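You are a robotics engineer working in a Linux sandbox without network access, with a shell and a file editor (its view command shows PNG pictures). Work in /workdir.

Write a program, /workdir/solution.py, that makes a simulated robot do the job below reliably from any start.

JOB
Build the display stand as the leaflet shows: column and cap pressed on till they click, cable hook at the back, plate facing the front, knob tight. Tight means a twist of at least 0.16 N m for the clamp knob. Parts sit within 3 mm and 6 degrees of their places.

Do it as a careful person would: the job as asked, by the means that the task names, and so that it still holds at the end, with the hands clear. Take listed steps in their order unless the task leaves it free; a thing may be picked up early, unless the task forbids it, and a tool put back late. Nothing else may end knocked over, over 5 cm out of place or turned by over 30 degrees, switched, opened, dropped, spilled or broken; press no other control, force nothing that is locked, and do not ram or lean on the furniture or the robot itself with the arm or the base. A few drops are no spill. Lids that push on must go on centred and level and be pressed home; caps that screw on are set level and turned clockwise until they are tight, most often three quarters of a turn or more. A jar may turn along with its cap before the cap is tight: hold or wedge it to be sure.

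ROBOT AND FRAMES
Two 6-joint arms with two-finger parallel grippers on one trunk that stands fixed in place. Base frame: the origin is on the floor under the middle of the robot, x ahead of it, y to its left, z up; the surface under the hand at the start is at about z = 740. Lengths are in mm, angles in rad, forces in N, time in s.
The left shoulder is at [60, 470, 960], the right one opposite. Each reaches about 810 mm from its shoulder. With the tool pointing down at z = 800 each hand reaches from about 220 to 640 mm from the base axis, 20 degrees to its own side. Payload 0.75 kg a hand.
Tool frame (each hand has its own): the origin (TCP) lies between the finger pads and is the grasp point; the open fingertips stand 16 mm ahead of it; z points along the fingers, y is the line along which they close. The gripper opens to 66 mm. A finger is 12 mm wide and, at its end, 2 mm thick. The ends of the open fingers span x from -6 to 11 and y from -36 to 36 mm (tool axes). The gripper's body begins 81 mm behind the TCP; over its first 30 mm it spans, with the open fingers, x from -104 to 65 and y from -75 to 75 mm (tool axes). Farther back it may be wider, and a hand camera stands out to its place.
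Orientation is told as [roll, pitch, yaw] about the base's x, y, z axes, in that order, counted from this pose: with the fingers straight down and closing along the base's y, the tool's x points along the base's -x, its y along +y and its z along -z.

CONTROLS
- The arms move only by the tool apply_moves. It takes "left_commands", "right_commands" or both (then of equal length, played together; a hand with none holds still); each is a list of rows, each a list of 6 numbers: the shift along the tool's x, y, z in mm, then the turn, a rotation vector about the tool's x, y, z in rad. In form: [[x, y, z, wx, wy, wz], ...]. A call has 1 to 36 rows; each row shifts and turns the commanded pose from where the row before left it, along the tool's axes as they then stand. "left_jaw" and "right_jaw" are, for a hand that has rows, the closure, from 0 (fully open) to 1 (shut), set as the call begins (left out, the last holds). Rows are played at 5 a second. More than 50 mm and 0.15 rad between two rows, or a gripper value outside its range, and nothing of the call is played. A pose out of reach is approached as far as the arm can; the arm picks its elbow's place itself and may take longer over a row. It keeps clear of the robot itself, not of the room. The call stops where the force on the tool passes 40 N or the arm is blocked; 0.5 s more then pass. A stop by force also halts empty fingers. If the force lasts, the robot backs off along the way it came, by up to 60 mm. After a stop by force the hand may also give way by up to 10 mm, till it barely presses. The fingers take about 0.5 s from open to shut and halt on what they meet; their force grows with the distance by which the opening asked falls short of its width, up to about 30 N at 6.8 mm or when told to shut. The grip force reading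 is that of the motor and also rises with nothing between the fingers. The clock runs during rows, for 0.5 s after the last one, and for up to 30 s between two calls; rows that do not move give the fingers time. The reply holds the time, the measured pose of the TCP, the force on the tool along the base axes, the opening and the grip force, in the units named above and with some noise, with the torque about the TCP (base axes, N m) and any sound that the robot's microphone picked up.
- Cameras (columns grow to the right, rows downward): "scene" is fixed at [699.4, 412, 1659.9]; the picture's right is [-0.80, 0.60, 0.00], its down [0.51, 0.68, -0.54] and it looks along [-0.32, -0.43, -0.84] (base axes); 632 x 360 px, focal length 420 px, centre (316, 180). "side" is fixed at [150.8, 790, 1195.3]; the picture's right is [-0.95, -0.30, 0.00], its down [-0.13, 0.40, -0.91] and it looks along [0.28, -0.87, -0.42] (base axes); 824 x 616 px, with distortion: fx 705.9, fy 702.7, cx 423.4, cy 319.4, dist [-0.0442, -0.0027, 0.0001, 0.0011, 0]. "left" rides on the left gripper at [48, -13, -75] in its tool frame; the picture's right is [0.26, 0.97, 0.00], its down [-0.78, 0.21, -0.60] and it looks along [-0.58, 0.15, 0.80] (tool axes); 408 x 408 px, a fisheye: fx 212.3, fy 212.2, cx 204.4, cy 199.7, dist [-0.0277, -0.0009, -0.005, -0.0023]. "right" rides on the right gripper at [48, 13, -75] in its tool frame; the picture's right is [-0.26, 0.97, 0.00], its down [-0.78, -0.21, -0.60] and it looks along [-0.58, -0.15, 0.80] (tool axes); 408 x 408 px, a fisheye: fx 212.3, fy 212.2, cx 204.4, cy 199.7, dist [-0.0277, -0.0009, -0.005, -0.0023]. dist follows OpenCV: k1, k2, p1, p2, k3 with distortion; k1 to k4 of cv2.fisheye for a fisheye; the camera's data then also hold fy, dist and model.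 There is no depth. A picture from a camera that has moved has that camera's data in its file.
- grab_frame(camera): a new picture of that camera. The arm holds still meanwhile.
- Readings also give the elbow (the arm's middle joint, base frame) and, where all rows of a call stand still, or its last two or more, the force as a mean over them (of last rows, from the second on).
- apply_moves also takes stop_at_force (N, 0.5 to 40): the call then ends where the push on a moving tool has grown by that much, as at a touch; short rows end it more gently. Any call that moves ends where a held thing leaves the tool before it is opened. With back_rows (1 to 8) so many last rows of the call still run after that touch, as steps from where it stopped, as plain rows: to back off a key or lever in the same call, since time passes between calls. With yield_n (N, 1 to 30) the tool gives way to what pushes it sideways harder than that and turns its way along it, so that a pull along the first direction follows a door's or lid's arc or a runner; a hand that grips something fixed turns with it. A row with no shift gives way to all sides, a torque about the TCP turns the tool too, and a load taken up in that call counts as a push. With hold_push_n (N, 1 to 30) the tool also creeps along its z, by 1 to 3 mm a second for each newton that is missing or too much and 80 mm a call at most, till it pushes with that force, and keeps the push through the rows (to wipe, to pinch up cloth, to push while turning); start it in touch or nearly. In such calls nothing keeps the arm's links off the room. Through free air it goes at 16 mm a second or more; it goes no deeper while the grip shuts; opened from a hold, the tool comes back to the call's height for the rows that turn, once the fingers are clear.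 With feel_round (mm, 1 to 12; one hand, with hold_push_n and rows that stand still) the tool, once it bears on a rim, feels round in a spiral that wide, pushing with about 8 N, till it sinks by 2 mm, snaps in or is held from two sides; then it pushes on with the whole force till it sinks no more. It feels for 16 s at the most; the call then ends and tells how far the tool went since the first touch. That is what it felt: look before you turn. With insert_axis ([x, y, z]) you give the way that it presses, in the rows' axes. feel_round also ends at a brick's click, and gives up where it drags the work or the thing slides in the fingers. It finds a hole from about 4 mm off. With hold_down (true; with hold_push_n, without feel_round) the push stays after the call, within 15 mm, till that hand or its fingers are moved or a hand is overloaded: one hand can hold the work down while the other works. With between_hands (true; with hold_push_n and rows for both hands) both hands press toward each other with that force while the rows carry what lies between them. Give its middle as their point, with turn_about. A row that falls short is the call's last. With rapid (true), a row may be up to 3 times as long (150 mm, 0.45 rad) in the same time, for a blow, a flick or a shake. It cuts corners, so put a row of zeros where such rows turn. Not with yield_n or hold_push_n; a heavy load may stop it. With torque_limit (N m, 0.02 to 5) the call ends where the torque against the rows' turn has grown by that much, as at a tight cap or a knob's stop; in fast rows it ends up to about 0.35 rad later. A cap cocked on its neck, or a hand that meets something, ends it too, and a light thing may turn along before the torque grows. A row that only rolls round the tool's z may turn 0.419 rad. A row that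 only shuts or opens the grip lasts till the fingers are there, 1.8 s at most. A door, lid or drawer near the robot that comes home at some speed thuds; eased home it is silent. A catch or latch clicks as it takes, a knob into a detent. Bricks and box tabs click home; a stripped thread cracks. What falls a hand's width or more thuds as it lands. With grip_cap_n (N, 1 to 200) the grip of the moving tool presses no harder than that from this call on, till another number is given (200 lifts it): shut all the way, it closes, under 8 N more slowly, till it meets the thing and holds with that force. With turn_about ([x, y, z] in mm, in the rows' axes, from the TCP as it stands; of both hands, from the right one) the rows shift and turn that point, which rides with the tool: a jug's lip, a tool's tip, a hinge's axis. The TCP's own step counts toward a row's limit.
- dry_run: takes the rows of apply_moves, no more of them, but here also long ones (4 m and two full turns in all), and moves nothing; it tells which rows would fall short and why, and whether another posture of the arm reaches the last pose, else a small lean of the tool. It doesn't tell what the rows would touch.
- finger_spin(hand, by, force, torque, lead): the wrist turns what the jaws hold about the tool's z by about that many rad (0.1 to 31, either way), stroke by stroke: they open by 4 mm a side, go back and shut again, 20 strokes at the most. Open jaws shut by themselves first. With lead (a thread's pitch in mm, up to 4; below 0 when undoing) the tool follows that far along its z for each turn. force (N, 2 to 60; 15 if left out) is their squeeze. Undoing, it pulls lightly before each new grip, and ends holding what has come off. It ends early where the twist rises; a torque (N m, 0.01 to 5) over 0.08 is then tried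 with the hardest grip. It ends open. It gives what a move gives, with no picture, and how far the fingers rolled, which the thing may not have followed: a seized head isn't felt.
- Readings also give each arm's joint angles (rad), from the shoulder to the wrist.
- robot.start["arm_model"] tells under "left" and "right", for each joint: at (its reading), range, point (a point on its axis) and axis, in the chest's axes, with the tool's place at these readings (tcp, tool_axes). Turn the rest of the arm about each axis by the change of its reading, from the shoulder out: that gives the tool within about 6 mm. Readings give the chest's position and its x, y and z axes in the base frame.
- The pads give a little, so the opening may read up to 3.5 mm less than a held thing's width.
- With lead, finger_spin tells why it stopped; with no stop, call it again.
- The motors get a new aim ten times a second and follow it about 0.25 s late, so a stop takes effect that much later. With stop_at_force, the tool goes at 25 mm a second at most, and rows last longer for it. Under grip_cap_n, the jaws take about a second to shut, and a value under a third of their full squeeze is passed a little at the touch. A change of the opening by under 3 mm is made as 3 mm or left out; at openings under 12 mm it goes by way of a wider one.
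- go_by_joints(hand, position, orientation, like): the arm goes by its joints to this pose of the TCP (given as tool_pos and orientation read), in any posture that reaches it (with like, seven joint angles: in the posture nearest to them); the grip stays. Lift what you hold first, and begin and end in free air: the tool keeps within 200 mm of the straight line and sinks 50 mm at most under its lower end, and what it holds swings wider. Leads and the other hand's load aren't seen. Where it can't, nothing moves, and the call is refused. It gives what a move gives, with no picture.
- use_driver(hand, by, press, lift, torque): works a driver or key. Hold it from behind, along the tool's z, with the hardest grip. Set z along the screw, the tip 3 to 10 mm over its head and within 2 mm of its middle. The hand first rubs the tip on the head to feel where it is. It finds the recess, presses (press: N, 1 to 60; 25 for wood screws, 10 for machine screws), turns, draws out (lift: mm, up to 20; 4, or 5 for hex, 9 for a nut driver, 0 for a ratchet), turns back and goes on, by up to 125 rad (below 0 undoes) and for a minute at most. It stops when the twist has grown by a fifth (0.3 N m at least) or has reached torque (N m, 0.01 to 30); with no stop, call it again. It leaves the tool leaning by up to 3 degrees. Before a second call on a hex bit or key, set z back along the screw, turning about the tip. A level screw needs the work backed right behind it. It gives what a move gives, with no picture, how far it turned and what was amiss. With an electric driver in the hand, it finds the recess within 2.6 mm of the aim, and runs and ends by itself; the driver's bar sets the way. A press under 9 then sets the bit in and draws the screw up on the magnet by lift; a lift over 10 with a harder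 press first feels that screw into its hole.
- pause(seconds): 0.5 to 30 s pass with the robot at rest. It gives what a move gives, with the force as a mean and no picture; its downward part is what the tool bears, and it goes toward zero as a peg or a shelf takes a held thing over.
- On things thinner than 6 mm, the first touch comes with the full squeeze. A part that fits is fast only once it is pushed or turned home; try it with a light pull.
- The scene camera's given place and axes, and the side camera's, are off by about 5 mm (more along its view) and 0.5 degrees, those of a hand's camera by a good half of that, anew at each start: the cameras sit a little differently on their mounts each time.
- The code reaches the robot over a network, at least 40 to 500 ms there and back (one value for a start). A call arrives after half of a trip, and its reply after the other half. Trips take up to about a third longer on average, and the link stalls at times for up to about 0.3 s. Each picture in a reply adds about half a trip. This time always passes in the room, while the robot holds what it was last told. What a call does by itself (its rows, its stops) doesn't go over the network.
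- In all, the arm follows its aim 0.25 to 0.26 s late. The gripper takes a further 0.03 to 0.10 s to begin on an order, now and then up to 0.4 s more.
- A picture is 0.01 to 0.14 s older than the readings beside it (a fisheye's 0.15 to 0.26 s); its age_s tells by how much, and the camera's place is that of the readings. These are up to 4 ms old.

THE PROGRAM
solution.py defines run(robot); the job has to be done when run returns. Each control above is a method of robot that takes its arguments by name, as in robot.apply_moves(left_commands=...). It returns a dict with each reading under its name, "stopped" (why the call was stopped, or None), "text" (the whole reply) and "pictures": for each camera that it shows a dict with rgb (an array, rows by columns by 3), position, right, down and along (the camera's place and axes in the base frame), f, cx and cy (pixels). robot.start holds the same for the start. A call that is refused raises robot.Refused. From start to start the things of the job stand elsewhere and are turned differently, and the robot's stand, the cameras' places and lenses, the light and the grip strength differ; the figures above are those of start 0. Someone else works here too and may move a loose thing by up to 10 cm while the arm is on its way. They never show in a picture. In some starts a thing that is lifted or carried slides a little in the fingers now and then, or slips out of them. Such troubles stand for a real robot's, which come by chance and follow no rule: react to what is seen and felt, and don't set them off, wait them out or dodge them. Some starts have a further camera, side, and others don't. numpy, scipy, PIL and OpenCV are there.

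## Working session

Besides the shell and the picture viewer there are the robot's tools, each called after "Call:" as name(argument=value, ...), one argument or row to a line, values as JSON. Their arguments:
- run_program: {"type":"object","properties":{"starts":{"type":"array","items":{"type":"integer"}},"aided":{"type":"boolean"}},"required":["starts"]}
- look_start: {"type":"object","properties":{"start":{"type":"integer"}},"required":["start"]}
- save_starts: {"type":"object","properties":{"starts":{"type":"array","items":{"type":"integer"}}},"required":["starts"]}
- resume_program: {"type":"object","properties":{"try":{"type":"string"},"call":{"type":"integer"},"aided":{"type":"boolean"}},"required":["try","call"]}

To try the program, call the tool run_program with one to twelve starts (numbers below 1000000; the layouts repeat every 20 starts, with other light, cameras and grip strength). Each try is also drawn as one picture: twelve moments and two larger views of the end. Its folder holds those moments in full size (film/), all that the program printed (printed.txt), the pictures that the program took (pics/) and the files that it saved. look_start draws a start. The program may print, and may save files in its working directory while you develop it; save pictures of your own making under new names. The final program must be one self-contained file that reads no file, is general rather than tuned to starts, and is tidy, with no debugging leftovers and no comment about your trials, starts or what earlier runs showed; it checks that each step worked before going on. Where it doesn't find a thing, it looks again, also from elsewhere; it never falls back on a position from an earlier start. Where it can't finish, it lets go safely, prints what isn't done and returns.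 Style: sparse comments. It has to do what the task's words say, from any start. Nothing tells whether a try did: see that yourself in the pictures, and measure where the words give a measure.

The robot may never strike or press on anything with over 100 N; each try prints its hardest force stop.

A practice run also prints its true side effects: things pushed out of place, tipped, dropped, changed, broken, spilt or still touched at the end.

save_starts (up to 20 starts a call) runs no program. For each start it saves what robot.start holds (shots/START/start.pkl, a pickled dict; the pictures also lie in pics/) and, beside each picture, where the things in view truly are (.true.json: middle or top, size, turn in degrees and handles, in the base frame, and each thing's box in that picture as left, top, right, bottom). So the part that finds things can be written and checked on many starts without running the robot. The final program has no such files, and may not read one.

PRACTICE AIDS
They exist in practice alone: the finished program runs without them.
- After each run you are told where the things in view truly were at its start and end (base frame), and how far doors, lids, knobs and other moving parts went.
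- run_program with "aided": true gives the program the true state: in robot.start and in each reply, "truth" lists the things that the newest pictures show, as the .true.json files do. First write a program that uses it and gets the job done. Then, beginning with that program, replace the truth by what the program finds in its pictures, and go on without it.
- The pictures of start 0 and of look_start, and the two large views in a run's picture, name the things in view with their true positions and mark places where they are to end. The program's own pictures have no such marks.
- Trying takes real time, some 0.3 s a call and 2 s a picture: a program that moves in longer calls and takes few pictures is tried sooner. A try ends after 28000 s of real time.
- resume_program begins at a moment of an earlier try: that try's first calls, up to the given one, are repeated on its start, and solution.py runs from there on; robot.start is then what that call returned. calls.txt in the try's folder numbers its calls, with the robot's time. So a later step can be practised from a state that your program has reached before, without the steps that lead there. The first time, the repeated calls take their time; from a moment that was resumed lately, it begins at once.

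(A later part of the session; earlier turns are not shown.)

```bash
cd /workdir && cat src/plan.py
```

```text
# Choosing grasps and places

APPROACH, LIFT, HOVER = 60.0, 45.0, 15.0
STAGING = 1.5
SLACK = 12.0
# The plate creeps along as the knob is turned, so it starts this far the other way
PLATE_LEAD = 0.17
# How far a part tips forward on its post
SAG = {"arm": 0.025, "plate": 0.04}
RINGS = {"boot": 19.8, "clip": 14.0, "spacer": 35.0, "arm": 34.2}

# Where the pads go: point, width there, number of directions, extra cost
HOLDS = {
    "foot": [((0, 0, 32), 29, 4, 0)],
    "column": [((0, 0, z), 36, 4, cost) for z, cost in ((172, 0), (145, 0.1), (118, 0.1), (95, 0.3), (45, 0.8))],
    "boot": [((0, 0, 11), 53, 4, 0)],
    "clip": [((0, 0, 9.5), 47, 2, 0)],
    "spacer": [((0, 0, 21), 45, 4, 0)],
    "arm": [((38, 0, 20), 26, 2, 0), ((0, 0, 20), 49, 2, 0.2)],
    "washer": [((0, 0, 3), 26, 12, 0), ((0, 0, 7.5), 26, 12, 0.5)],
    "plate": [((0, 0, 17), 26, 2, 0), ((-4, 0, 20), 26, 2, 0.3)],
    "cap": [((0, 0, 12), 37, 4, 0), ((0, 0, 9), 37, 4, 0.3)],
    "knob": [((0, 0, 12), 31.5, 12, 0)],
}


class OutOfReach(Trouble):
    """No grasp was found."""


def turns_of(kind):
    return pose(R=rz(np.arange(TURNS[kind]) * 2 * np.pi / TURNS[kind]))


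def tilt(tools):
    return np.pi - lean(tools)


class Grasps:
    """Tool poses in a part's frame. Those of one family differ only by a turn that leaves the part the same."""

    def __init__(self, kind, tool, width, cost, family, least):
        self.kind, self.tool, self.least = kind, np.array(tool), least
        self.width, self.cost = np.broadcast_to(width, len(tool)), np.broadcast_to(cost, len(tool))
        self.family = np.unique(family, axis=0, return_inverse=True)[1].ravel()

    def best_of_family(self, cost):
        return np.stack([cost[..., self.family == f].min(-1) for f in range(self.family.max() + 1)], -1)[..., self.family]

    def gaps(self, tools, obstacles, chosen):
        """The open hand's distance from obstacles, for a row of poses for each of the chosen grasps."""
        gap = np.zeros(tools.shape[:2])
        for width in np.unique(self.width[chosen]):
            k = chosen & (self.width == width)
            gap[k] = empty_hand(width + SLACK).gap(tools[k].reshape(-1, 4, 4), obstacles, 8).reshape(k.sum(), -1)
        return gap


@functools.cache
def all_grasps(kind):
    rows = []
    for index, (point, width, count, cost) in enumerate(HOLDS[kind]):
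        for angle, k in itertools.product(np.radians(np.arange(-180, 180, 7.5)), range(count)):
            tool = aim(point, 2 * np.pi * k / count, angle) @ pose(-PAD * [kind != "knob", 1, 1])
            rows.append((tool, width, cost + 0.3 * (angle < -0.01), (index, angle, k * (TURNS[kind] == 1))))
    grasps = Grasps(kind, *zip(*rows), 0.8)
    way_in = backed(grasps.tool[:, None], np.array([0, 15, 30, 45]))
    fits = grasps.gaps(way_in, [(SHAPES[kind], pose())], np.ones(len(rows), bool)).min(1) > 1
    return Grasps(kind, *zip(*itertools.compress(rows, fits)), 0.8)


def present_grasp(arm):
    kind = arm.held.kind
    return Grasps(kind, turns_of(kind) @ inv(arm.held.T), round(arm.width + 1.5), 0.0, [0] * TURNS[kind], -1.5)


class Step:
    """The place of one part on the stand: on a post of its base, whose tip it meets at the height entry over its seat."""

    def __init__(self, kind, base, seat, tip, fall, before):
        self.kind, self.base, self.entry, self.fall = kind, base, tip - seat[2], fall
        self.seat = pose(seat, rz(PLATE_LEAD * (kind == "plate")))
        self.rest = self.seat @ pose(R=ry(SAG.get(kind, 0.0)))
        self.on_foot = next((s.on_foot for s in before if s.kind == base), pose()) @ self.seat
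        self.stand = [(SHAPES["foot"], pose()), (FLOOR, pose(-BOARD_TOP * UP))]
        self.stand += [(SHAPES[s.kind], s.on_foot) for s in before]
        self.part, self.fast = None, False
        self.regrasps = self.searches = self.pushes = 0

    def detour(self):
        """The cost of putting the part down to take it anew."""
        return STAGING * (1 + self.regrasps)

    @functools.lru_cache(40)
    def fit(self, grasps):
        """For each grasp: how ill it suits this step, and how low over the seat the hand can bring the part."""
        heights = np.linspace(self.entry + HOVER, 0, int(self.entry / 6) + 4)
        tools = raised(self.on_foot @ grasps.tool[:, None], heights)
        angle = tilt(grasps.tool)
        steepest = {"knob": 0.1, "column": 2.0}.get(self.kind, 1.2)
        free = grasps.gaps(tools, self.stand, angle < steepest) > grasps.least + 2
        reached = np.cumprod(free, 1).sum(1)
        low = heights[np.maximum(reached - 1, 0)]
        cost = 0.008 * np.clip(low - 50, 0, None) + 0.4 * (low > 92) + 3 * np.clip(angle - 1, 0, None)
        return np.where((low <= self.fall) & (angle < steepest), cost, np.inf), low


def make_steps():
    steps = []
    for kind, base, seat, tip, fall in (
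            ("column", "foot", (0, 0, FOOT_TOP), STUB_TOP, 0), ("boot", "column", (0, 0, 0), COLUMN_LENGTH, 165),
            ("clip", "column", (0, 0, 19.8), COLUMN_LENGTH, 145), ("spacer", "column", (0, 0, 33.8), COLUMN_LENGTH, 130),
            ("spacer", "column", (0, 0, 68.8), COLUMN_LENGTH, 95), ("arm", "column", (0, 0, 103.8), COLUMN_LENGTH, 40),
            ("washer", "arm", (STUD_X, 0, 34.2), STUD_TOP, 25), ("plate", "arm", (STUD_X, 0, 39.2), STUD_TOP, 15),
            ("cap", "column", (0, 0, COLUMN_LENGTH - 6), COLUMN_LENGTH, 0), ("knob", "arm", (STUD_X, 0, 65.4), STUD_TOP, 0)):
        steps.append(Step(kind, base, seat, tip, fall, list(steps)))
    return steps


# Drawn by its stub, the foot rolls like a cart whose axle lies this far ahead of the stub.
AXLE = 132.0


def trail(F, directions, lengths, step=10.0):
    """The poses of the foot as its stub is drawn along straight lines."""
    poses, yaw = [], heading(F)
    for gone in np.arange(step, lengths.max() + 1, step):
        yaw = yaw - (gone <= lengths) * np.sin(directions - yaw) * step / AXLE
        poses.append(pose(F[..., :3, 3] + np.minimum(gone, lengths)[:, None] * rz(directions)[..., 0], rz(yaw)))
    return np.stack(poses, 1)


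class Planner:
    """Rates grasps for both arms: costs come in arrays whose last two axes run over the arms and the grasps."""

    def __init__(self, scene, arms):
        self.scene, self.arms = scene, arms
        self.tried = []

    def costs(self, grasps, tools, usable, obstacles=None):
        """The cost of running through a row of tool poses for each grasp: strain, and the risk of touching things."""
        usable = np.broadcast_to(usable, tools.shape[:-3])
        costs = np.full((len(self.arms),) + usable.shape, np.inf)
        for cost, arm in zip(costs, self.arms):
            q = arm.solve(tools[usable], arm.solve(tools[usable][:, :1]))
            jump = np.abs(np.diff(q, axis=1)).max((1, 2), initial=0) > 0.9
            cost[usable] = strain(q, grasps.least < 0).max(1) + 2 * jump + 0.25 * tilt(tools[usable][:, 0]) ** 2
            if obstacles:
                fore = arm.links(q)[0]
                cost[usable] += np.where(FOREARM_CLOUD.gap(fore[:, -2], obstacles, 8) < 5, np.inf, 0)
        if obstacles:
            gap = grasps.gaps(tools, obstacles, np.isfinite(costs).any(0)).min(1)
            costs += np.where(gap < grasps.least, np.inf, 0.012 * (8 - gap) ** 2)
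        return np.moveaxis(costs, 0, -2)

    def take(self, grasps, T, obstacles=None):
        """The cost of picking a part up from the poses T, or of putting it down there."""
        G = T[..., None, :, :] @ grasps.tool
        ways = [backed(G, APPROACH), backed(G, APPROACH / 2), G, raised(G, LIFT)] if obstacles else [G]
        lever = norm((apply(G, PAD) - apply(T, MIDDLES[grasps.kind])[..., None, :])[..., :2])
        steepest = 1.9 if grasps.kind == "column" else 1.1
        extra = grasps.cost + (lever / (40 if grasps.kind == "column" else 80)) ** 2
        return self.costs(grasps, np.stack(ways, -3), tilt(G) < steepest, obstacles) + extra[..., None, :]

    def seat(self, step, grasps, foot, obstacles=None):
        """The cost of bringing a part to its place on the stand."""
        fit, low = step.fit(grasps)
        heights = np.stack([low * 0 + step.entry + HOVER, low, (low + step.entry) / 2], 1)[:, :3 if obstacles else 1]
        tools = foot[..., None, None, :, :] @ raised(step.on_foot @ grasps.tool[:, None], heights)
        return fit + (3 if step.kind == "knob" else 1.5) * self.costs(grasps, tools, np.isfinite(fit), obstacles)

    def around_stand(self, part):
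        foot = self.scene.parts("foot")[0]
        return foot.T, self.scene.obstacles([part] + [t for t in self.scene.things if t.root() is foot])

    def spots(self, kind, obstacles, highest):
        """Poses in which a part could be put down on the board or the foot, clear of other things."""
        scene = self.scene
        points = apply(scene.board.T, lift(list(itertools.product(range(-120, 121, 20), range(-280, 281, 20))), 0))
        points[:, 2] = scene.ground(points)
        ring = points[:, None] + 32 * rz(np.arange(8) * np.pi / 4)[..., 0]
        room = np.min([shape.distance(apply(inv(T), points + 30 * UP)) for shape, T in obstacles], 0)
        points = points[(scene.ground(ring) == points[:, 2:]).all(1) & (room > 29) & (points[:, 2] <= highest)]
        S = []
        for rest in RESTS[kind]:
            yaws = np.arange(0, 2 * np.pi / (TURNS[kind] if abs(rest[2, 2]) > 0.99 else 1) - 0.01, np.pi / 8)
            S.append((pose(points[:, None], rz(yaws)) @ rest).reshape(-1, 4, 4))
        upright = np.concatenate([np.full(len(s), i == 0) for i, s in enumerate(S)])
        return np.concatenate(S), upright

    def staging(self, step, part, grasps, picking, keep_clear=()):
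        """The best spot to put a part down and take it anew: total cost, pose, and the costs of the first grasps."""
        kind, second = step.kind, all_grasps(step.kind)
        obstacles = self.scene.obstacles([part]) + list(keep_clear)
        onward = second.best_of_family(self.seat(step, second, *self.around_stand(part)))
        S, upright = self.spots(kind, obstacles, BOARD_TOP + FOOT_TOP * (not keep_clear))
        cloud = Cloud(SKINS[kind], 0.0)

        def rate(S, upright, obstacles=None):
            first = picking + grasps.best_of_family(self.take(grasps, S, obstacles))
            then = (self.take(second, S, obstacles) + onward).min((-2, -1))
            return first.min((-2, -1)) + np.minimum(then, 8 + 2 * lean(S)) + 0.5 * ~upright, first

        best = np.inf, None, picking + np.inf
        for chosen in (upright, ~upright):
            if best[0] < 8 or not chosen.any():
                break
            pool = np.flatnonzero(chosen)
            pool = self.scene.random.permutation(pool)[:900]
            pool = pool[cloud.gap(raised(S[pool], 12), obstacles, 12) > 7]
            rough = rate(S[pool], upright[pool])[0]
            for _ in range(25):
                if not len(pool) or rough.min() >= best[0]:
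                    break
                k = pool[rough.argmin()]
                points = apply(S[k], SKINS[kind])
                if np.ptp(self.scene.ground(points)) == 0:
                    cost, first = rate(S[k], upright[k], obstacles)
                    best = min(best, (cost, S[k], first), key=lambda b: b[0])
                rough = np.where(pool == k, np.inf, rough + 0.3 * (norm(S[pool, :3, 3] - S[k, :3, 3]) < 30))
        return best

    def best(self, grasps, costs):
        """The cheapest grasp; those like one that has just been tried cost more."""
        repeats = np.zeros(costs.shape)
        for a, tool in self.tried:
            repeats[a] += norm(difference(tool, grasps.tool)[:, 3:]) < 0.3
        a, g = np.unravel_index((costs + 0.4 * repeats ** 2).argmin(), costs.shape)
        if not np.isfinite(costs[a, g]):
            raise OutOfReach(f"neither hand can get at the {grasps.kind}")
        self.tried.append((a, grasps.tool[g]))
        return self.arms[a], grasps.tool[g], grasps.width[g]

    def choose_pick(self, step, part, keep_clear=()):
        """The arm, the tool's pose in the part's frame and the width for taking a part up."""
        grasps = all_grasps(part.kind)
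        picking = self.take(grasps, part.T, self.scene.obstacles([part]))
        total = picking + grasps.best_of_family(self.seat(step, grasps, *self.around_stand(part)))
        if keep_clear or total.min() > picking.min() + step.detour() + 0.5:
            cost, _, first = self.staging(step, part, grasps, picking, keep_clear)
            if keep_clear or cost + step.detour() < total.min():
                total = first
        return self.best(grasps, total)

    def choose_touch(self, part, tools, width):
        """The same for the easiest of some given tool poses."""
        grasps = Grasps(part.kind, tools, width, 0.0, range(len(tools)), 0.5)
        G = part.where() @ grasps.tool
        ways = backed(G[:, None], np.array([APPROACH, APPROACH / 2, 0]))
        return self.best(grasps, self.costs(grasps, ways, tilt(G) < 1.1, self.scene.obstacles([part])))

    def choose_rake(self, part):
        """For a ring that cannot be grasped where it lies: a pose for the fingertips in its bore, and a pull."""
        scene, grasps, cloud = self.scene, all_grasps(part.kind), Cloud(SKINS[part.kind], 0.0)
        obstacles, best = scene.obstacles([part]), (np.inf, None)
        for way, length in itertools.product(rz(np.arange(16) * np.pi / 8)[..., 0], (35, 60, 90)):
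            path = pose(np.outer(np.linspace(0, length, 10), way)) @ part.T
            gap, ground = cloud.gap(raised(path, 10), obstacles, 6), scene.ground(apply(path, SKINS[part.kind]))
            downhill = (np.diff(ground.max(1)) <= 0).all() and np.ptp(ground[-1]) == 0
            if downhill and gap.min() >= gap[0] - 1 and scene.on_table(path[-1, :3, 3]):
                end = raised(path[-1], ground[-1, 0] - part.T[2, 3])
                cost = self.take(grasps, end, obstacles).min() + length / 60
                best = min(best, (cost, length * way), key=lambda b: b[0])
        if best[1] is None:
            raise OutOfReach(f"the {part.kind} cannot be drawn to a better place")
        tools = [aim((RINGS[part.kind] - 8) * UP, yaw, slant) @ pose(-TIP)
                 for yaw in np.arange(16) * np.pi / 8 for slant in np.arange(0, 0.8, 0.1)]
        return *self.choose_touch(part, tools, 0)[:2], best[1]

    def choose_view(self, part, anew=False):
        """An arm and its joint readings for a clear, slanting view of a part; anew, from elsewhere than now."""
        scene, random, best = self.scene, self.scene.random, (np.inf, None, None)
        spots, obstacles = apply(part.where(), SPOTS[part.kind]), scene.obstacles()
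        middle = spots.mean(0)
        for arm in self.arms:
            x, y, _ = middle - shoulder(arm.name)
            G = aim(np.zeros(3), np.arctan2(y, x) + random.uniform(-1.4, 1.4, 150), random.uniform(-0.2, 0.6, 150))
            ray = G[:, :3, :3] @ arm.mount.T[:3, :3] @ unit([0, -0.3, 1])
            eyes = middle - random.uniform(150, 260, (150, 1)) * ray
            G[:, :3, 3] = eyes - G[:, :3, :3] @ arm.mount.T[:3, 3]
            q = arm.solve(G)
            costs = strain(q) + 0.2 * norm((q - arm.q) * [2, 2, 1, 1, 1, 0.5]) + norm(eyes - middle) / 200
            costs += 4 * np.clip(0.6 - norm(ray[:, :2]), 0, None)
            costs += 3 * anew * (norm(eyes - apply(arm.where(), arm.mount.T[:3, 3])) < 110)
            costs[scene.gap(arm, q, empty_hand(OPEN), obstacles) < 25] = np.inf
            for k in np.argsort(costs)[:20]:
                hidden = np.any([t.shape.blocked(apply(inv(t.where()), spots), apply(inv(t.where()), eyes[k]), -1)
                                 for t in scene.things[1:] if t is not part], 0)
                best = min(best, (costs[k] + 3 * hidden.mean(), arm, q[k]), key=lambda b: b[0])
        if not np.isfinite(best[0]):
            raise Trouble(f"the {part.kind} cannot be looked at")
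        return best[1:]

    def choose_seat(self, step, arm):
        """For the part in the hand: the cost, its pose on its base, and how low the hand can bring it."""
        grasps = present_grasp(arm)
        cost = self.seat(step, grasps, *self.around_stand(arm.held))[self.arms.index(arm)]
        k = cost.argmin()
        return cost[k], step.seat @ turns_of(step.kind)[k], step.fit(grasps)[1][k]

    def choose_spot(self, step, arm, keep_clear=()):
        """The cost of putting down the part in the hand, and its pose there."""
        grasps = present_grasp(arm)
        picking = np.array([[0 if a is arm else np.inf] for a in self.arms])
        cost, spot, _ = self.staging(step, arm.held, grasps, picking, keep_clear)
        if spot is None:
            return cost, None
        return cost, spot @ turns_of(step.kind)[self.take(grasps, spot, self.scene.obstacles())[self.arms.index(arm)].argmin()]

    def foot_costs(self, steps, feet):
        """How hard the given steps would be with the foot at each of these poses."""
        total, taken = 0.0, []
        for step in steps:
            grasps = all_grasps(step.kind)
            seating = grasps.best_of_family(self.seat(step, grasps, feet))
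            cost = seating.min((1, 2)) + STAGING + 1
            for part in [p for p in self.scene.parts(step.kind) if p.parent is None and p not in taken][:1]:
                taken.append(part)
                picking = self.take(grasps, part.T, self.scene.obstacles(taken))
                if np.isfinite(picking).any():
                    cost = np.minimum(cost, (picking - picking.min() + seating).min((1, 2)))
            total = total + np.minimum(cost, 20)
        return total

    def choose_drag(self, foot, steps):
        """The next straight pull that brings the foot within easy reach, and the parts in its way; None if it may stay."""
        scene, random = self.scene, self.scene.random
        first = trail(foot.T, random.uniform(-np.pi, np.pi, 2500), 10.0 * random.integers(2, 14, 2500))
        second = trail(first[:, -1], random.uniform(-np.pi, np.pi, 2500), 10.0 * random.integers(-8, 12, 2500).clip(0))
        paths = np.concatenate([np.broadcast_to(foot.T, (2500, 1, 4, 4)), first, second], 1)
        legs = norm(np.diff(paths[..., :3, 3][:, [0, first.shape[1], -1]], axis=1))
        outline = SKINS["foot"][SKINS["foot"][:, 2] < 1]
        outline = lift(outline[ConvexHull(outline[:, :2]).vertices, :2], 10)
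        overhang = (np.abs(apply(inv(scene.board.T) @ paths, outline) - scene.board.shape.centre) - scene.board.shape.half)[..., :2].max((2, 3))
        stud = norm((apply(paths[:, -1], [STUD_X, 0, 0]) - shoulder("right"))[:, :2])
        chosen = np.flatnonzero((overhang.max(1) < max(45, overhang[0, 0] + 3)) & (stud < 560))
        cost = 0.006 * legs.sum(1) + 0.4 * (legs[:, 1] > 0) + 0.02 * overhang[:, -1].clip(0) + 0.9
        chosen = chosen[np.argsort(cost[chosen])][:400]
        costs = self.foot_costs(steps, np.concatenate([foot.T[None], paths[chosen, -1]]))
        best = costs[0], None
        cloud = Cloud(SKINS["foot"][np.abs(SKINS["foot"][:, 2] - 10) < 4.5], 0.0)
        grasps = all_grasps("foot")
        parts = [t for t in scene.things[1:] if t.root() is not foot]
        for total, k in sorted(zip(costs[1:] + cost[chosen], chosen))[:150]:
            if total >= best[0]:
                break
            hits = [(gap < min(7, gap[0] - 1)).any() for gap in (cloud.gap(paths[k], [o], 10) for o in scene.fixtures + [(t.shape, t.T) for t in parts])]
            blockers = list(itertools.compress(parts, hits[len(scene.fixtures):]))
            total += (STAGING + 1) * len(blockers)
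            if total < best[0] and not any(hits[:len(scene.fixtures)]):
                path = paths[k, :int(legs[k, 0] / 10 + 1.5)]
                G = path[None, [0, len(path) // 2, -1]] @ grasps.tool[:, None]
                tools = np.concatenate([backed(G[:, :1], APPROACH), G], 1)
                pulling = self.costs(grasps, tools, tilt(grasps.tool) < 1.1, scene.obstacles([foot] + blockers)) + grasps.cost
                a, g = np.unravel_index(pulling.argmin(), pulling.shape)
                if total + pulling.min() < best[0]:
                    best = total + pulling.min(), (self.arms[a], grasps.tool[g], path, blockers, paths[k])
        return best[1]
```

```bash
cd /workdir && cat src/work.py src/job.py
```

```text
# Looking at things and handling them

PARK = (290, 340, 1020, 0, 0)
LOOKOUTS = np.array([(420, 40, 1010, 0.7, 0.15), (360, 110, 1010, 0.5, -0.2), (530, 180, 1010, 0, 0.2),
                     (530, 330, 1010, -0.6, -0.2), (380, 280, 1010, 0.9, -0.1), PARK])
# Parts that are easy to tell come first
SEARCH_ORDER = (["foot"], ["arm", "plate", "knob", "clip", "boot", "cap"], ["washer", "spacer", "spacer", "column"])


class Missing(Trouble):
    def __init__(self, thing):
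        super().__init__(f"the {thing.kind} is not where it was")
        self.thing = thing


def posture(arm, x, outward, z, yaw, slant):
    side = SIDE[arm.name]
    return inverse(arm.name, aim([x, -side * outward, z], side * yaw, slant))


class Worker:
    def __init__(self, robot):
        self.robot, self.belief = robot, Belief()
        self.scene = Scene(self.belief)
        self.arms = [Arm(robot, self.belief, name) for name in SIDE]
        self.planner = Planner(self.scene, self.arms)
        self.views, self.mishaps = [], 0
        for arm, partner in itertools.permutations(self.arms):
            arm.partner = partner
            view = View(robot.start["pictures"][arm.name], arm.mount, pose(), arm.width)
            self.belief.update([Sight(view, finger_edges(arm.width), lambda: Guess(pose()))], WIDE)

    def park(self, arm):
        if norm(arm.q - posture(arm, *PARK)) > 0.1:
            self.scene.travel(arm, posture(arm, *PARK))

    def go(self, arm, q, opening=None):
        self.park(arm.partner)
        self.scene.travel(arm, q, opening)

    def shoot(self, arm, keep=False):
        while self.views and not keep:
            self.views.pop().node.forget()
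        for thing in self.scene.things:
            if thing.rest is not None:
                thing.fade(thing.rest, PLAY[thing.kind], 0.85)
        self.views.append(arm.picture())
        self.views[-1].screens = bodies(arm.partner)
        return self.views[-1]

    def look(self, arm, *doubtful):
        """Fits the estimates to a new picture. The doubtful things may have shifted, and have to be seen."""
        scene, view = self.scene, self.shoot(arm)
        self.belief.absorb([scene.sight(view, t) for t in scene.things if t.root() not in doubtful])
        for thing in [thing for thing in doubtful if scene.refit(view, thing) < 0.36]:
            raise Missing(thing)
        return view

    def search(self, groups, rests):
        """Looks over the table, and then again from elsewhere, till a part of each listed kind is found."""
        scene, views = self.scene, []
        for lap in range(2):
            for arm, lookout in itertools.product(self.arms, LOOKOUTS):
                q = posture(arm, *lookout + lap * scene.random.uniform(-1, 1, 5) * [50, 50, 30, 0.5, 0.15])
                if np.isfinite(strain(q)) and scene.gap(arm, q[None], hand_cloud(OPEN, arm.held), scene.obstacles()) > 20:
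                    self.go(arm, q, None if arm.held else OPEN)
                    if scene.anchor(self.shoot(arm, bool(views))):
                        views.append(self.views[-1])
            for on_foot in (False, True) if views else ():
                groups = [scene.find(kinds, views, rests, on_foot) for kinds in groups if kinds]
                if not any(groups):
                    return
                rests = all_rests

    def reach(self, arm, part, tool, width):
        """Brings the fingers to a pose in a part's frame, checking on the way that the part is still there."""
        planned = part.where() @ tool
        self.go(arm, arm.solve(backed(planned, APPROACH)), min(width + SLACK, OPEN) if width else 0)
        self.look(arm, part.root())
        if norm(difference(planned, part.where() @ tool) * spread_of(1, 50)) > 15:
            raise Trouble(f"the {part.kind} has shifted")
        arm.straight(backed(part.where() @ tool, 22), 12)
        self.look(arm, part.root())
        arm.settle(backed(part.where() @ tool, 22), 2.5)
        arm.straight(part.where() @ tool, 6, learn=False)

    def grasp(self, arm, part, tool, width):
        self.reach(arm, part, tool, width)
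        if arm.settle(part.where() @ tool, 1.8) > 4.5:
            raise Trouble(f"the fingers did not get round the {part.kind}")
        arm.grip(0)
        if not width - 5 < arm.width < width + 4:
            raise Trouble(f"the fingers did not shut on the {part.kind}")

    def pick(self, arm, part, tool, width):
        self.grasp(arm, part, tool, width)
        part.hand_to(arm, np.zeros(6))
        part.loosen(spread_of(1.2, 0.03), tool @ pose(PAD))
        arm.held, arm.held_width = part, arm.width
        self.mishaps, self.planner.tried = 0, []
        centred = spread_of([99, 0.4, 99], [0.02, 9, 0.02 if TURNS[part.kind] < 12 else 9])
        self.belief.update([Tie(lambda: part.guess() @ tool @ pose(PAD), pose(PAD), centred)], (1, 1))
        arm.straight(raised(arm.where(), LIFT), 8)
        self.look(arm, part)

    def put(self, arm, spot):
        part = arm.held
        self.go(arm, arm.solve(raised(spot, LIFT) @ inv(part.T)))
        with contextlib.suppress(Missing):
            self.look(arm, part)
        arm.straight(raised(spot, 6) @ inv(part.T))
        arm.settle(raised(spot, 6) @ inv(part.T), 3)
        arm.straight(raised(spot, -1.5) @ inv(part.T), 2, learn=False)
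        part.hand_to(None, spread_of(1, 0.02))
        self.scene.level(part)
        self.let_go(arm)

    def let_go(self, arm):
        arm.held = None
        arm.relax()
        arm.grip(min(arm.width + SLACK + 2, OPEN))
        self.scene.withdraw(arm)

    def rake(self, arm, part, tool, pull):
        """Draws a ring along by the shut fingertips in its bore."""
        self.reach(arm, part, tool, 0)
        G = part.where() @ tool
        arm.settle(G, 2, TIP)
        for beyond in (14, 0):
            arm.straight(pose(pull + beyond * unit(pull)) @ G, 5, learn=False)
        part.become(pose(pull) @ part.T, spread_of([4, 4, 3], [0.05, 0.05, 0.15]))
        self.scene.withdraw(arm)
        self.look(arm, part)

    def drag(self, arm, foot, tool, path):
        """Slides the foot by its stub."""
        self.grasp(arm, foot, tool, HOLDS["foot"][0][1])
        path = foot.T @ inv(path[0]) @ path
        poses, force = np.concatenate([line(a, b, 3) for a, b in zip(path @ tool, path[1:] @ tool)]), 4.0
        for _ in range(30):
            here = arm.where()[:3, 3]
            k = norm(poses[:, :3, 3] - here).argmin()
            G = poses[min(k + 5, len(poses) - 1)]
            if k >= len(poses) - 2 or force > 30 or arm.exert(G, [force * unit((G[:3, 3] - here) * [1, 1, 0])] * 2, PAD):
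                break
            force += 0.25 * np.clip(norm(G[:3, 3] - here) - norm(arm.where()[:3, 3] - here) - 2, -8, 12)
        arm.relax()
        T = arm.where() @ inv(tool)
        foot.become(pose(lift(T[:2, 3], BOARD_TOP), rz(heading(T))), spread_of([3, 3, 0.3], [0.003, 0.003, 0.08]))
        self.scene.board.loosen(spread_of([1.5, 1.5, 0], [0, 0, 0.005]))
        self.let_go(arm)
        self.look(arm, foot)

    def recover(self, trouble):
        """Frees the hands after a trouble, and forgets what has turned out wrong."""
        self.mishaps += 1
        for arm in self.arms:
            if arm.held:
                arm.play([arm.command] * 3, check=False)
            if arm.lost_hold():
                self.scene.lose(arm.held)
                arm.held = None
            if self.scene.gap(arm, arm.q[None], hand_cloud(arm.width, arm.held), self.scene.obstacles()) < 12:
                self.scene.withdraw(arm) if arm.held else self.let_go(arm)
        if isinstance(trouble, Missing) and not trouble.thing.parent:
            self.find_again(trouble.thing)

    def find_again(self, thing):
        """Searches for a thing that has been moved; what is on it goes with it."""
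        scene = self.scene
        if not any(arm.held for arm in self.arms):
            arm, q = self.planner.choose_view(thing)
            self.go(arm, q, OPEN)
            with contextlib.suppress(Missing):
                return self.look(arm, thing)
        family = [t for t in scene.things if t.root() is thing]
        scene.things = [t for t in scene.things if t not in family]
        known = scene.parts(thing.kind)
        try:
            self.search([[thing.kind]], all_rests)
        finally:
            for found in [t for t in scene.parts(thing.kind) if t not in known]:
                thing.become(found.guess(), np.zeros(6))
                scene.lose(found)
            scene.things += family

    def persist(self, advance, tries):
        """Works on, recovering from each trouble, till advance reports that it is through."""
        last = None
        for _ in range(tries):
            try:
                if last:
                    trouble, last = last, None
                    self.recover(trouble)
                if advance():
                    return
            except Trouble as trouble:
                print(f"Trouble: {trouble}.")
                last = trouble
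        raise Defeat(last or "it did not work after many tries")


# The job

CLICKING = ("column", "cap")
PRESSES = (10, 15, 19, 22, 25, 28, 31, 34)
# Feeling for the post would swing these thin rings round in the fingers, so they are first set down anew this often
PECKS = {"boot": 4, "clip": 2}
PITCH, STROKE, KNOB_OPENING = 1.25, 2.4, 40.0
TIGHT = 0.34


class Job(Worker):
    def __init__(self, robot):
        super().__init__(robot)
        self.steps, self.done, self.site = make_steps(), 0, pose()

    def run(self):
        try:
            self.persist(self.survey, 2)
            self.build()
        except (Defeat, self.robot.Refused) as reason:
            print(f"Giving up: {reason}. Not done: {', '.join(step.kind for step in self.steps[self.done:])}.")
        self.clear_hands()

    def build(self):
        for step in self.steps[self.done:]:
            self.persist(functools.partial(self.advance, step), 30)
            print(f"The {step.kind} is on.")
            self.done += 1

    def clear_hands(self):
        for arm in self.arms:
            try:
                self.recover(None)
                if arm.held:
                    spot = self.planner.choose_spot(self.step_of(arm.held), arm)[1]
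                    self.let_go(arm) if spot is None else self.put(arm, spot)
                self.park(arm)
            except (Trouble, self.robot.Refused) as trouble:
                print(f"The {arm.name} hand may not be clear: {trouble}.")

    def part(self, kind):
        return self.scene.parts(kind)[0]

    def step_of(self, part):
        return next(step for step in self.steps if step.kind == part.kind and step.part in (None, part))

    def holder(self):
        return next((arm for arm in self.arms if arm.held), None)

    def survey(self):
        self.park(self.arms[0])
        self.search(SEARCH_ORDER, usual_rests)
        if not self.scene.parts("foot"):
            raise Trouble("the foot was not found")
        self.scene.furnish()
        return True

    def advance(self, step):
        """Takes a step one stage further. Returns whether it is complete."""
        arm = self.holder()
        if step.part:
            return self.secure(step)
        if step.kind == "column" and norm((self.part("foot").T - self.site)[:3, 3]) > 20:
            self.draw_near()
        elif not arm:
            self.fetch(step)
        elif arm.held.kind != step.kind:
            self.set_down(arm)
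        else:
            self.deliver(step, arm)
        return False

    def draw_near(self):
        """Slides the foot to where both hands can work on it, after clearing its way."""
        foot = self.part("foot")
        plan = self.planner.choose_drag(foot, self.steps)
        if not plan:
            self.site = foot.T
            return
        arm, tool, path, blockers, whole_way = plan
        keep_clear = [(foot.shape, T) for T in whole_way[::-3]]
        for part in [holder.held for holder in self.arms if holder.held] + blockers:
            if not part.parent:
                hand, grip, width = self.planner.choose_pick(self.step_of(part), part, keep_clear)
                self.pick(hand, part, grip, width)
            self.set_down(part.parent, keep_clear)
        self.drag(arm, foot, tool, path)

    def set_down(self, arm, keep_clear=()):
        spot = self.planner.choose_spot(self.step_of(arm.held), arm, keep_clear)[1]
        if spot is None:
            raise Trouble(f"there is no room to put the {arm.held.kind} down")
        self.put(arm, spot)

    def fetch(self, step):
        parts = [part for part in self.scene.parts(step.kind) if not part.parent]
        if len(parts) < sum(later.kind == step.kind for later in self.steps[self.done:]):
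            return self.seek(step)
        for part in parts:
            with contextlib.suppress(OutOfReach):
                arm, tool, width = self.planner.choose_pick(step, part)
                return self.pick(arm, part, tool, width)
        if step.kind not in RINGS or lean(part.T) > 0.3:
            self.find_again(part)
            raise OutOfReach(f"neither hand can get at the {step.kind}")
        arm, tool, pull = self.planner.choose_rake(part)
        self.rake(arm, part, tool, pull)

    def seek(self, step):
        """Looks for a missing part by turns on its post, onto which it may have dropped, and on the table."""
        step.searches += 1
        if step.searches > 8:
            raise Defeat(f"the {step.kind} was not found")
        if step.searches % 2:
            step.part = Thing(self.belief, step.kind, step.rest, np.zeros(6), self.part(step.base))
            step.part.rest_at(step.rest)
            self.scene.things.append(step.part)
        else:
            self.search([[step.kind]], all_rests)

    def deliver(self, step, arm):
        """Installs the part in the hand, or puts it down where it can be taken in a better way."""
        cost, seat, low = self.planner.choose_seat(step, arm)
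        cost += 3 * max(self.mishaps - 1, 0)
        if cost > step.detour() + 0.5:
            other, spot = self.planner.choose_spot(step, arm)
            if spot is not None and other + step.detour() <= cost:
                step.regrasps += 1
                return self.put(arm, spot)
        if not np.isfinite(cost):
            raise Trouble(f"the {step.kind} can neither be installed nor put down")
        self.install(step, arm, seat, low)

    def install(self, step, arm, seat, low):
        part, base = arm.held, self.part(step.base)
        arm.heard = ""
        self.thread(arm, base, seat, step.entry)
        G, origin = raised(base.where() @ seat, low) @ inv(part.T), part.T[:3, 3]
        step.part, part.parent, arm.held = part, base, None
        part.rest_at(step.rest)
        if step.kind != "knob":
            self.lead_down(arm, G, origin)
        if step.kind in CLICKING:
            step.fast = self.press(arm, G, origin)
        self.let_go(arm)

    def thread(self, arm, base, seat, entry):
        """Gets the part in the hand onto the tip of its post."""
        part, planned, misses = arm.held, arm.held.T, 0

        def goal(height):
            return raised(base.where() @ seat, height) @ inv(part.T)

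        def offset():
            return difference(base.where() @ seat, part.where())

        def entered():
            if offset()[2] < entry - 3.5:
                self.look(arm, part)
            return offset()[2] < entry - 3.5 and norm(offset()[:2]) < 4 and norm(offset()[3:5]) < 0.1

        self.go(arm, arm.solve(goal(entry + HOVER)))
        for _ in range(9):
            self.look(arm, part, base.root())
            if norm(difference(planned, part.T)[3:]) > 0.15:
                raise Trouble(f"the {part.kind} has swung round in the fingers")
            near = norm(offset()[:2]) < 5
            arm.settle(goal(entry + 8), 1.2, part.T[:3, 3])
            if near and norm(offset()[:2]) < 2.5:
                arm.straight(goal(max(entry - 11, 0)), 4, learn=False)
                if entered():
                    return
                misses += 1
                if misses > PECKS.get(part.kind, 0) and norm(offset()[3:5]) < 0.1:
                    arm.feel_for_hole()
                    if entered():
                        return
            if offset()[2] < entry + 4:
                arm.straight(raised(arm.where(), entry + HOVER - offset()[2]))
        raise Trouble(f"the {part.kind} does not go onto its place")

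    def lead_down(self, arm, G, point):
        arm.straight(G, learn=False)
        for force in (6, 12):
            if (arm.where() - G)[2, 3] > 6:
                arm.exert(G, [-force * UP] * 2, point)

    def press(self, arm, G, point):
        """Pushes down ever harder, till a click is heard."""
        for force in PRESSES:
            if "snap" in arm.heard or arm.exert(G, [-force * UP] * 2, point):
                break
        arm.relax()
        return "snap" in arm.heard

    def inspect(self, step):
        """Looks at a part on its post. Returns how high it is over its seat, or None if it is not there."""
        part = step.part
        turns = np.arange(-0.7, 0.51, 0.05) if step.kind == "plate" else [0.0]
        poses = [raised(step.rest, height) @ pose(R=rz(turn)) for height in np.arange(0, step.entry, 1.5) for turn in turns]
        for attempt in range(3):
            arm, q = self.planner.choose_view(part, attempt > 0)
            self.go(arm, q, OPEN)
            if self.scene.choose_fit(self.look(arm, part.root()), part, poses):
                return part.T[2, 3] - step.seat[2, 3]
        return None

    def secure(self, step):
        """Checks a part on its post and works on what is amiss. Returns whether all is well."""
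        part, height = step.part, self.inspect(step)
        if height is None:
            self.scene.lose(part)
            step.part, step.fast = None, False
            raise Trouble(f"the {step.kind} is not on its post")
        if step.kind == "knob":
            return self.clamp(step, height)
        if step.kind in CLICKING and not step.fast:
            self.press_with_tips(step)
        elif not step.fast and height > (6 if step.base == "arm" else 3) + step.pushes:
            self.push_home(step)
        else:
            part.rest_at(step.rest @ pose(R=rz(heading(inv(step.rest) @ part.T) * (step.kind == "plate"))))
            return True
        return False

    def press_with_tips(self, step):
        point = [14.6, 0, COLUMN_LENGTH] if step.kind == "column" else [0, 0, 18]
        tools = [turn @ aim(point, 0, slant) @ pose(-TIP) for turn in turns_of(step.kind) for slant in np.arange(0, 0.9, 0.1)]
        arm, tool, _ = self.planner.choose_touch(step.part, tools, 0)
        arm.heard = ""
        self.reach(arm, step.part, tool, 0)
        step.fast = self.press(arm, step.part.where() @ tool, TIP)
        self.scene.withdraw(arm)

    def push_home(self, step):
        """Takes hold of a part that is stuck on its post, and leads it down."""
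        part, grasps = step.part, all_grasps(step.kind)
        fit, low = step.fit(grasps)
        usable = np.isfinite(fit) & (grasps.width == grasps.width[0])
        step.pushes += 1
        arm, tool, width = self.planner.choose_touch(part, grasps.tool[usable], grasps.width[0])
        self.grasp(arm, part, tool, width)
        lowest = low[norm(difference(tool, grasps.tool)).argmin()]
        height = min(lowest, part.T[2, 3] - step.seat[2, 3])
        self.lead_down(arm, raised(part.parent.where() @ step.seat, height - 3) @ tool, PAD)
        part.rest_at(step.rest)
        self.let_go(arm)

    # The knob

    def clamp(self, step, height):
        plate = self.part("plate")
        if not step.fast:
            self.tighten(step, height)
            return False
        if self.inspect(self.step_of(plate)) is None:
            raise Trouble("the plate cannot be seen")
        askew = wrap(heading(plate.where()) - heading(self.part("foot").T))
        if abs(askew) < 0.055:
            return True
        self.slacken(step)
        self.swivel(plate, 0.03 - askew)
        return False

    def at_knob(self, arm, height, roll):
        """The joint readings that put the hand's roll axis on the stud, with the pads round the knob."""
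        middle = apply(self.part("arm").where() @ self.steps[-1].seat, (HOLDS["knob"][0][0][2] + height + PAD[2]) * UP)
        return np.r_[arm.solve(aim(middle) @ arm.flange.T @ arm.drift.T)[:5], SIDE[arm.name] * roll]

    def come_to_knob(self, height, roll):
        arm = min(self.arms, key=lambda a: strain(self.at_knob(a, 0, 0), True) + strain(self.at_knob(a, 50, 0), True))
        self.go(arm, self.at_knob(arm, height + 50, roll), KNOB_OPENING + 4)
        for above in (20, 0):
            self.look(arm, self.part("foot"))
            arm.straight(arm.links(self.at_knob(arm, height + above, roll))[1], 5)
        return arm

    def hold_knob(self, arm, height, roll):
        arm.settle(arm.links(self.at_knob(arm, height, roll))[1], 1.5, PAD * UP)
        arm.grip(0)
        if not 26 < arm.width < 34:
            raise Trouble("the fingers did not shut on the knob")

    def tighten(self, step, height):
        arm = self.come_to_knob(height, -STROKE)
        for _ in range(13):
            self.hold_knob(arm, height, -STROKE)
            if arm.roll(2 * STROKE - 0.3, 0.3 if height > 3.5 else 0.13, torque_limit=0.25) and self.twist_home(arm):
                step.fast, height = True, 0
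                break
            turned = SIDE[arm.name] * arm.q[5] + STROKE
            height = max(height - PITCH * turned / (2 * np.pi), 0)
            arm.grip(KNOB_OPENING)
            arm.roll(-turned, 0.4)
        step.part.rest_at(raised(step.rest, height))
        self.let_go(arm)

    def twist_home(self, arm):
        """Turns on in small steps till the twist tells that the knob is tight."""
        arm.relax()
        for turn in [0.05] + [0.03] * 12:
            arm.roll(turn, 0.1)
            if arm.twist > TIGHT:
                return True
        return False

    def slacken(self, step):
        arm = self.come_to_knob(0, 1.0)
        self.hold_knob(arm, 0, 1.0)
        step.fast = False
        arm.roll(-2.0, 0.13)
        self.let_go(arm)

    def swivel(self, plate, angle):
        """Turns the plate on the stud by the top edge of its blade."""
        tools = [aim([46.6, 0, 52], yaw, slant) @ pose(-PAD) for yaw in (np.pi / 2, -np.pi / 2) for slant in np.arange(-0.4, 0.7, 0.1)]
        goal = plate.T @ pose(R=rz(angle))
        arm, tool, width = self.planner.choose_touch(plate, tools, 3.2)
        self.grasp(arm, plate, tool, width)
        plate.rest_at(goal)
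        arm.straight(plate.where() @ tool, 2, learn=False)
        arm.settle(plate.where() @ tool, 1.0)
        self.let_go(arm)


def run(robot):
    Job(robot).run()
```

```bash
cd /workdir && cat t13.py && cat exp/ck.py exp/util.py && cat rp.py show.py
```

```text
import os; os.environ['OPENBLAS_NUM_THREADS']='1'
exec(open('t11.py').read().replace("if __name__=='__main__'","if 0"))
st=pickle.load(open('shots/0/start.pkl','rb'))
class Sim(Job):
    def __init__(s,n,shift=None):
        class Rb: start=st; Refused=KeyError
        super().__init__(Rb); sc=s.scene; s.out=[]; s.extra=[]
        L=pickle.load(open(f'lay/{n}.pkl','rb')); sc.board.T=L[0][1]
        for k,T in L[1:]: sc.things.append(Thing(s.belief,k,T,np.zeros(6)))
        sc.furnish(); s.check=os.environ.get('ROUTE')
        for a in s.arms: s.jump(a,posture(a,*PARK))
    def jump(s,arm,q): arm.angles=q; arm.reading=forward(arm.name,q)
    def go(s,arm,q,opening=None):
        s.jump(arm.partner,posture(arm.partner,*PARK))
        if s.check: s.scene.route(arm,q,hand_cloud(max(opening or 0,arm.width),arm.held))
        s.jump(arm,q)
    def pick(s,arm,part,tool,width):
        G=part.T@tool; s.go(arm,arm.solve(backed(G,APPROACH)),min(width+SLACK,OPEN)); s.jump(arm,arm.solve(raised(G,LIFT),arm.q))
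        s.out.append(f'{part.kind[:4]}:{arm.name[0]}t{np.degrees(tilt(G)):.0f}e{arm.solve(G)[2]:.1f}')
        part.parent=arm; part.T=inv(tool); arm.held=part; arm.width=arm.held_width=width-1.5; s.planner.tried=[]; s.mishaps=0
    def put(s,arm,S):
        p=arm.held; s.go(arm,arm.solve(raised(S,LIFT)@inv(p.T))); p.parent=None; p.T=S; arm.held=None; s.extra.append((p.kind,S)); s.out.append('PUT')
    def rake(s,arm,part,tool,pull):
        s.out.append(f'RAKE:{arm.name[0]}t{np.degrees(tilt(part.T@tool)):.0f}e{arm.solve(part.T@tool)[2]:.1f} {pull.round()}'); part.T=pose(pull)@part.T; s.extra.append((part.kind,part.T))
    def drag(s,arm,foot,tool,path):
        m=path[-1][:3,3]-path[0][:3,3]
        s.out.append(f'DRAG:{arm.name[0]}{norm(m):.0f}dir{np.degrees(wrap(np.arctan2(m[1],m[0])-heading(foot.T))):.0f}t{np.degrees(tilt(tool)):.0f}')
        foot.T=path[-1]; s.extra.append(('foot',foot.T))
    def install(s,step,arm,seat,low):
        p,base=arm.held,s.part(step.base); G=raised(base.where()@seat,step.entry+HOVER)@inv(p.T); s.go(arm,arm.solve(G))
        s.out[-1]+=f'>{s.planner.choose_seat(step,arm)[0]:.1f}t{np.degrees(tilt(G)):.0f}e{arm.q[2]:.1f}l{low:.0f}'
        step.part,p.parent,arm.held=p,base,None; p.rest_at(step.rest)
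    def secure(s,step):
        arm,q=s.planner.choose_view(step.part); s.go(arm,q,OPEN); return True
    def recover(s,t): s.out.append(f'[{t}]'); s.mishaps+=1
    def find_again(s,t): raise Defeat('unreachable '+t.kind)
def sim(n,job=None):
    job=job or Sim(n); t0=time.time(); import io
    with contextlib.redirect_stdout(io.StringIO()):
        try: job.build()
        except Defeat as e: job.out.append(f'DEFEAT {e}')
    print(n,' '.join(job.out),f'({time.time()-t0:.0f}s)',flush=True)
    return draw(pickle.load(open(f'lay/{n}.pkl','rb')),str(n),job.extra)
if __name__=='__main__':
    for s in map(int,sys.argv[1:]): cv2.imwrite(f'pics/plan{s:02d}.png',sim(s))
import pickle,io,os
class Counter:
    def __init__(s,robot,n=0): s.__dict__.update(r=robot,n=n,start=robot.start,Refused=robot.Refused,truth=robot.start.get('truth'),last=robot.start,t=0)
    def __getattr__(s,k):
        f=getattr(s.r,k)
        def g(**o):
            r=f(**o); s.n+=1; s.last=r; s.t=r.get('t',s.t)
            if 'truth' in r and r.get('pictures'): s.truth=r['truth']
            return r
        return g
def ck_save(job,name):
    robot=job.robot; ids={id(v):k for k,v in SHAPES.items()}
    class P(pickle.Pickler):
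        def persistent_id(self,o):
            if isinstance(o,type) and globals().get(o.__name__) is o: return ('class',o.__name__)
            if o is robot: return ('robot',0)
            if id(o) in ids: return ('shape',ids[id(o)])
    with open(f'ck_{robot.n:04d}_{name}.pkl','wb') as f: P(f).dump(job)
def ck_load(robot,path):
    robot=Counter(robot,int(os.path.basename(path).split('_')[1]))
    class U(pickle.Unpickler):
        def persistent_load(self,p): return globals()[p[1]] if p[0]=='class' else robot if p[0]=='robot' else SHAPES[p[1]]
    return U(open(path,'rb')).load()
import pickle,time
np.set_printoptions(suppress=True,linewidth=170,precision=2)
NAMES={'display stand foot':('foot',(55,0,28)),'column boot':('boot',(0,0,10)),'cable clip':('clip',(-14,0,7)),'height spacer':('spacer',(0,0,17.5)),'stand arm':('arm',(29.5,0,39.5)),'swivel washer':('washer',(0,0,2.5)),'mounting plate':('plate',(18,0,13)),'stand column':('column',(0,0,100)),'clamp knob':('knob',(0,0,8.5)),'column cap':('cap',(0,0,9)),'cream parts board':('board',(0,0,26))}
def true_things(tl):
    out=[]
    for t in tl:
        if t['name'] not in NAMES: continue
        n,c=NAMES[t['name']]; R=rz(np.radians(t['yaw']-90))
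        if n=='plate': R=R@ry(np.radians(3))
        T=pose(np.array(t['centre'])-R@c,R)
        if n not in('plate','washer') and not t['tilt']: T[2,3]=748 if n=='board' else t['foot_top_z'][0]
        out.append((n,T,t['tilt']))
    return out
exec(open('ld.py').read())
import undist
def picture(run,n):
    d=glob.glob(f'runs/{run}*')[0]
    grabs=[int(l.split()[0]) for l in open(d+'/calls.txt') if 'grab_frame' in l]
    F=[f for f in sorted(glob.glob(d+'/pics/*.png'),key=lambda f:int(f.split('/')[-1].split('_')[0])) if not f.split('/')[-1].startswith('000_')]
    f=F[grabs.index(n)]; return f.split('_')[-1][:-4],undist.load(f)
def at(job,run,n):
    name,pic=picture(run,n); arm=[a for a in job.arms if a.name==name][0]
    arm.angles=inverse(name,camera_pose(pic)@inv(arm.given_mount))
    job.robot.__dict__['grab_frame']=lambda camera:{'pictures':{name:pic}}
    return arm
src=open('exp/dbg.py').read()
exec(src[src.index('def fmt'):src.index('def snap')])
def draw(view,things,scale=2): return overlay(view,[(t.shape,inv(view.node.T)@t.where(),[(o.shape,o.where()) for o in things if o is not t]) for t in things],scale)
import sys,glob,cv2,numpy as np
from undist import sheet
d=sorted(glob.glob(f'runs/{sys.argv[1]}*'))[0]; F=sorted(glob.glob(d+'/v*.jpg'))
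if len(sys.argv)==2: print(' '.join(f.split('/')[-1][1:-4] for f in F)); sys.exit()
ims=[]
for a in sys.argv[2:]:
    f=[x for x in F if x.split('/')[-1].startswith('v%04d'%int(a))][0]; im=cv2.imread(f)[...,::-1].copy()
    cv2.putText(im,f.split('/')[-1][1:-4],(5,20),0,0.6,(255,255,0),2); ims.append(im)
n=1 if len(ims)==1 else 2 if len(ims)<=4 else 3
if len(ims)>2: ims=[cv2.resize(i,None,fx=.8 if n==2 else .6,fy=.8 if n==2 else .6,interpolation=cv2.INTER_AREA) for i in ims]
sheet(ims,n,'pics/a.png')
```

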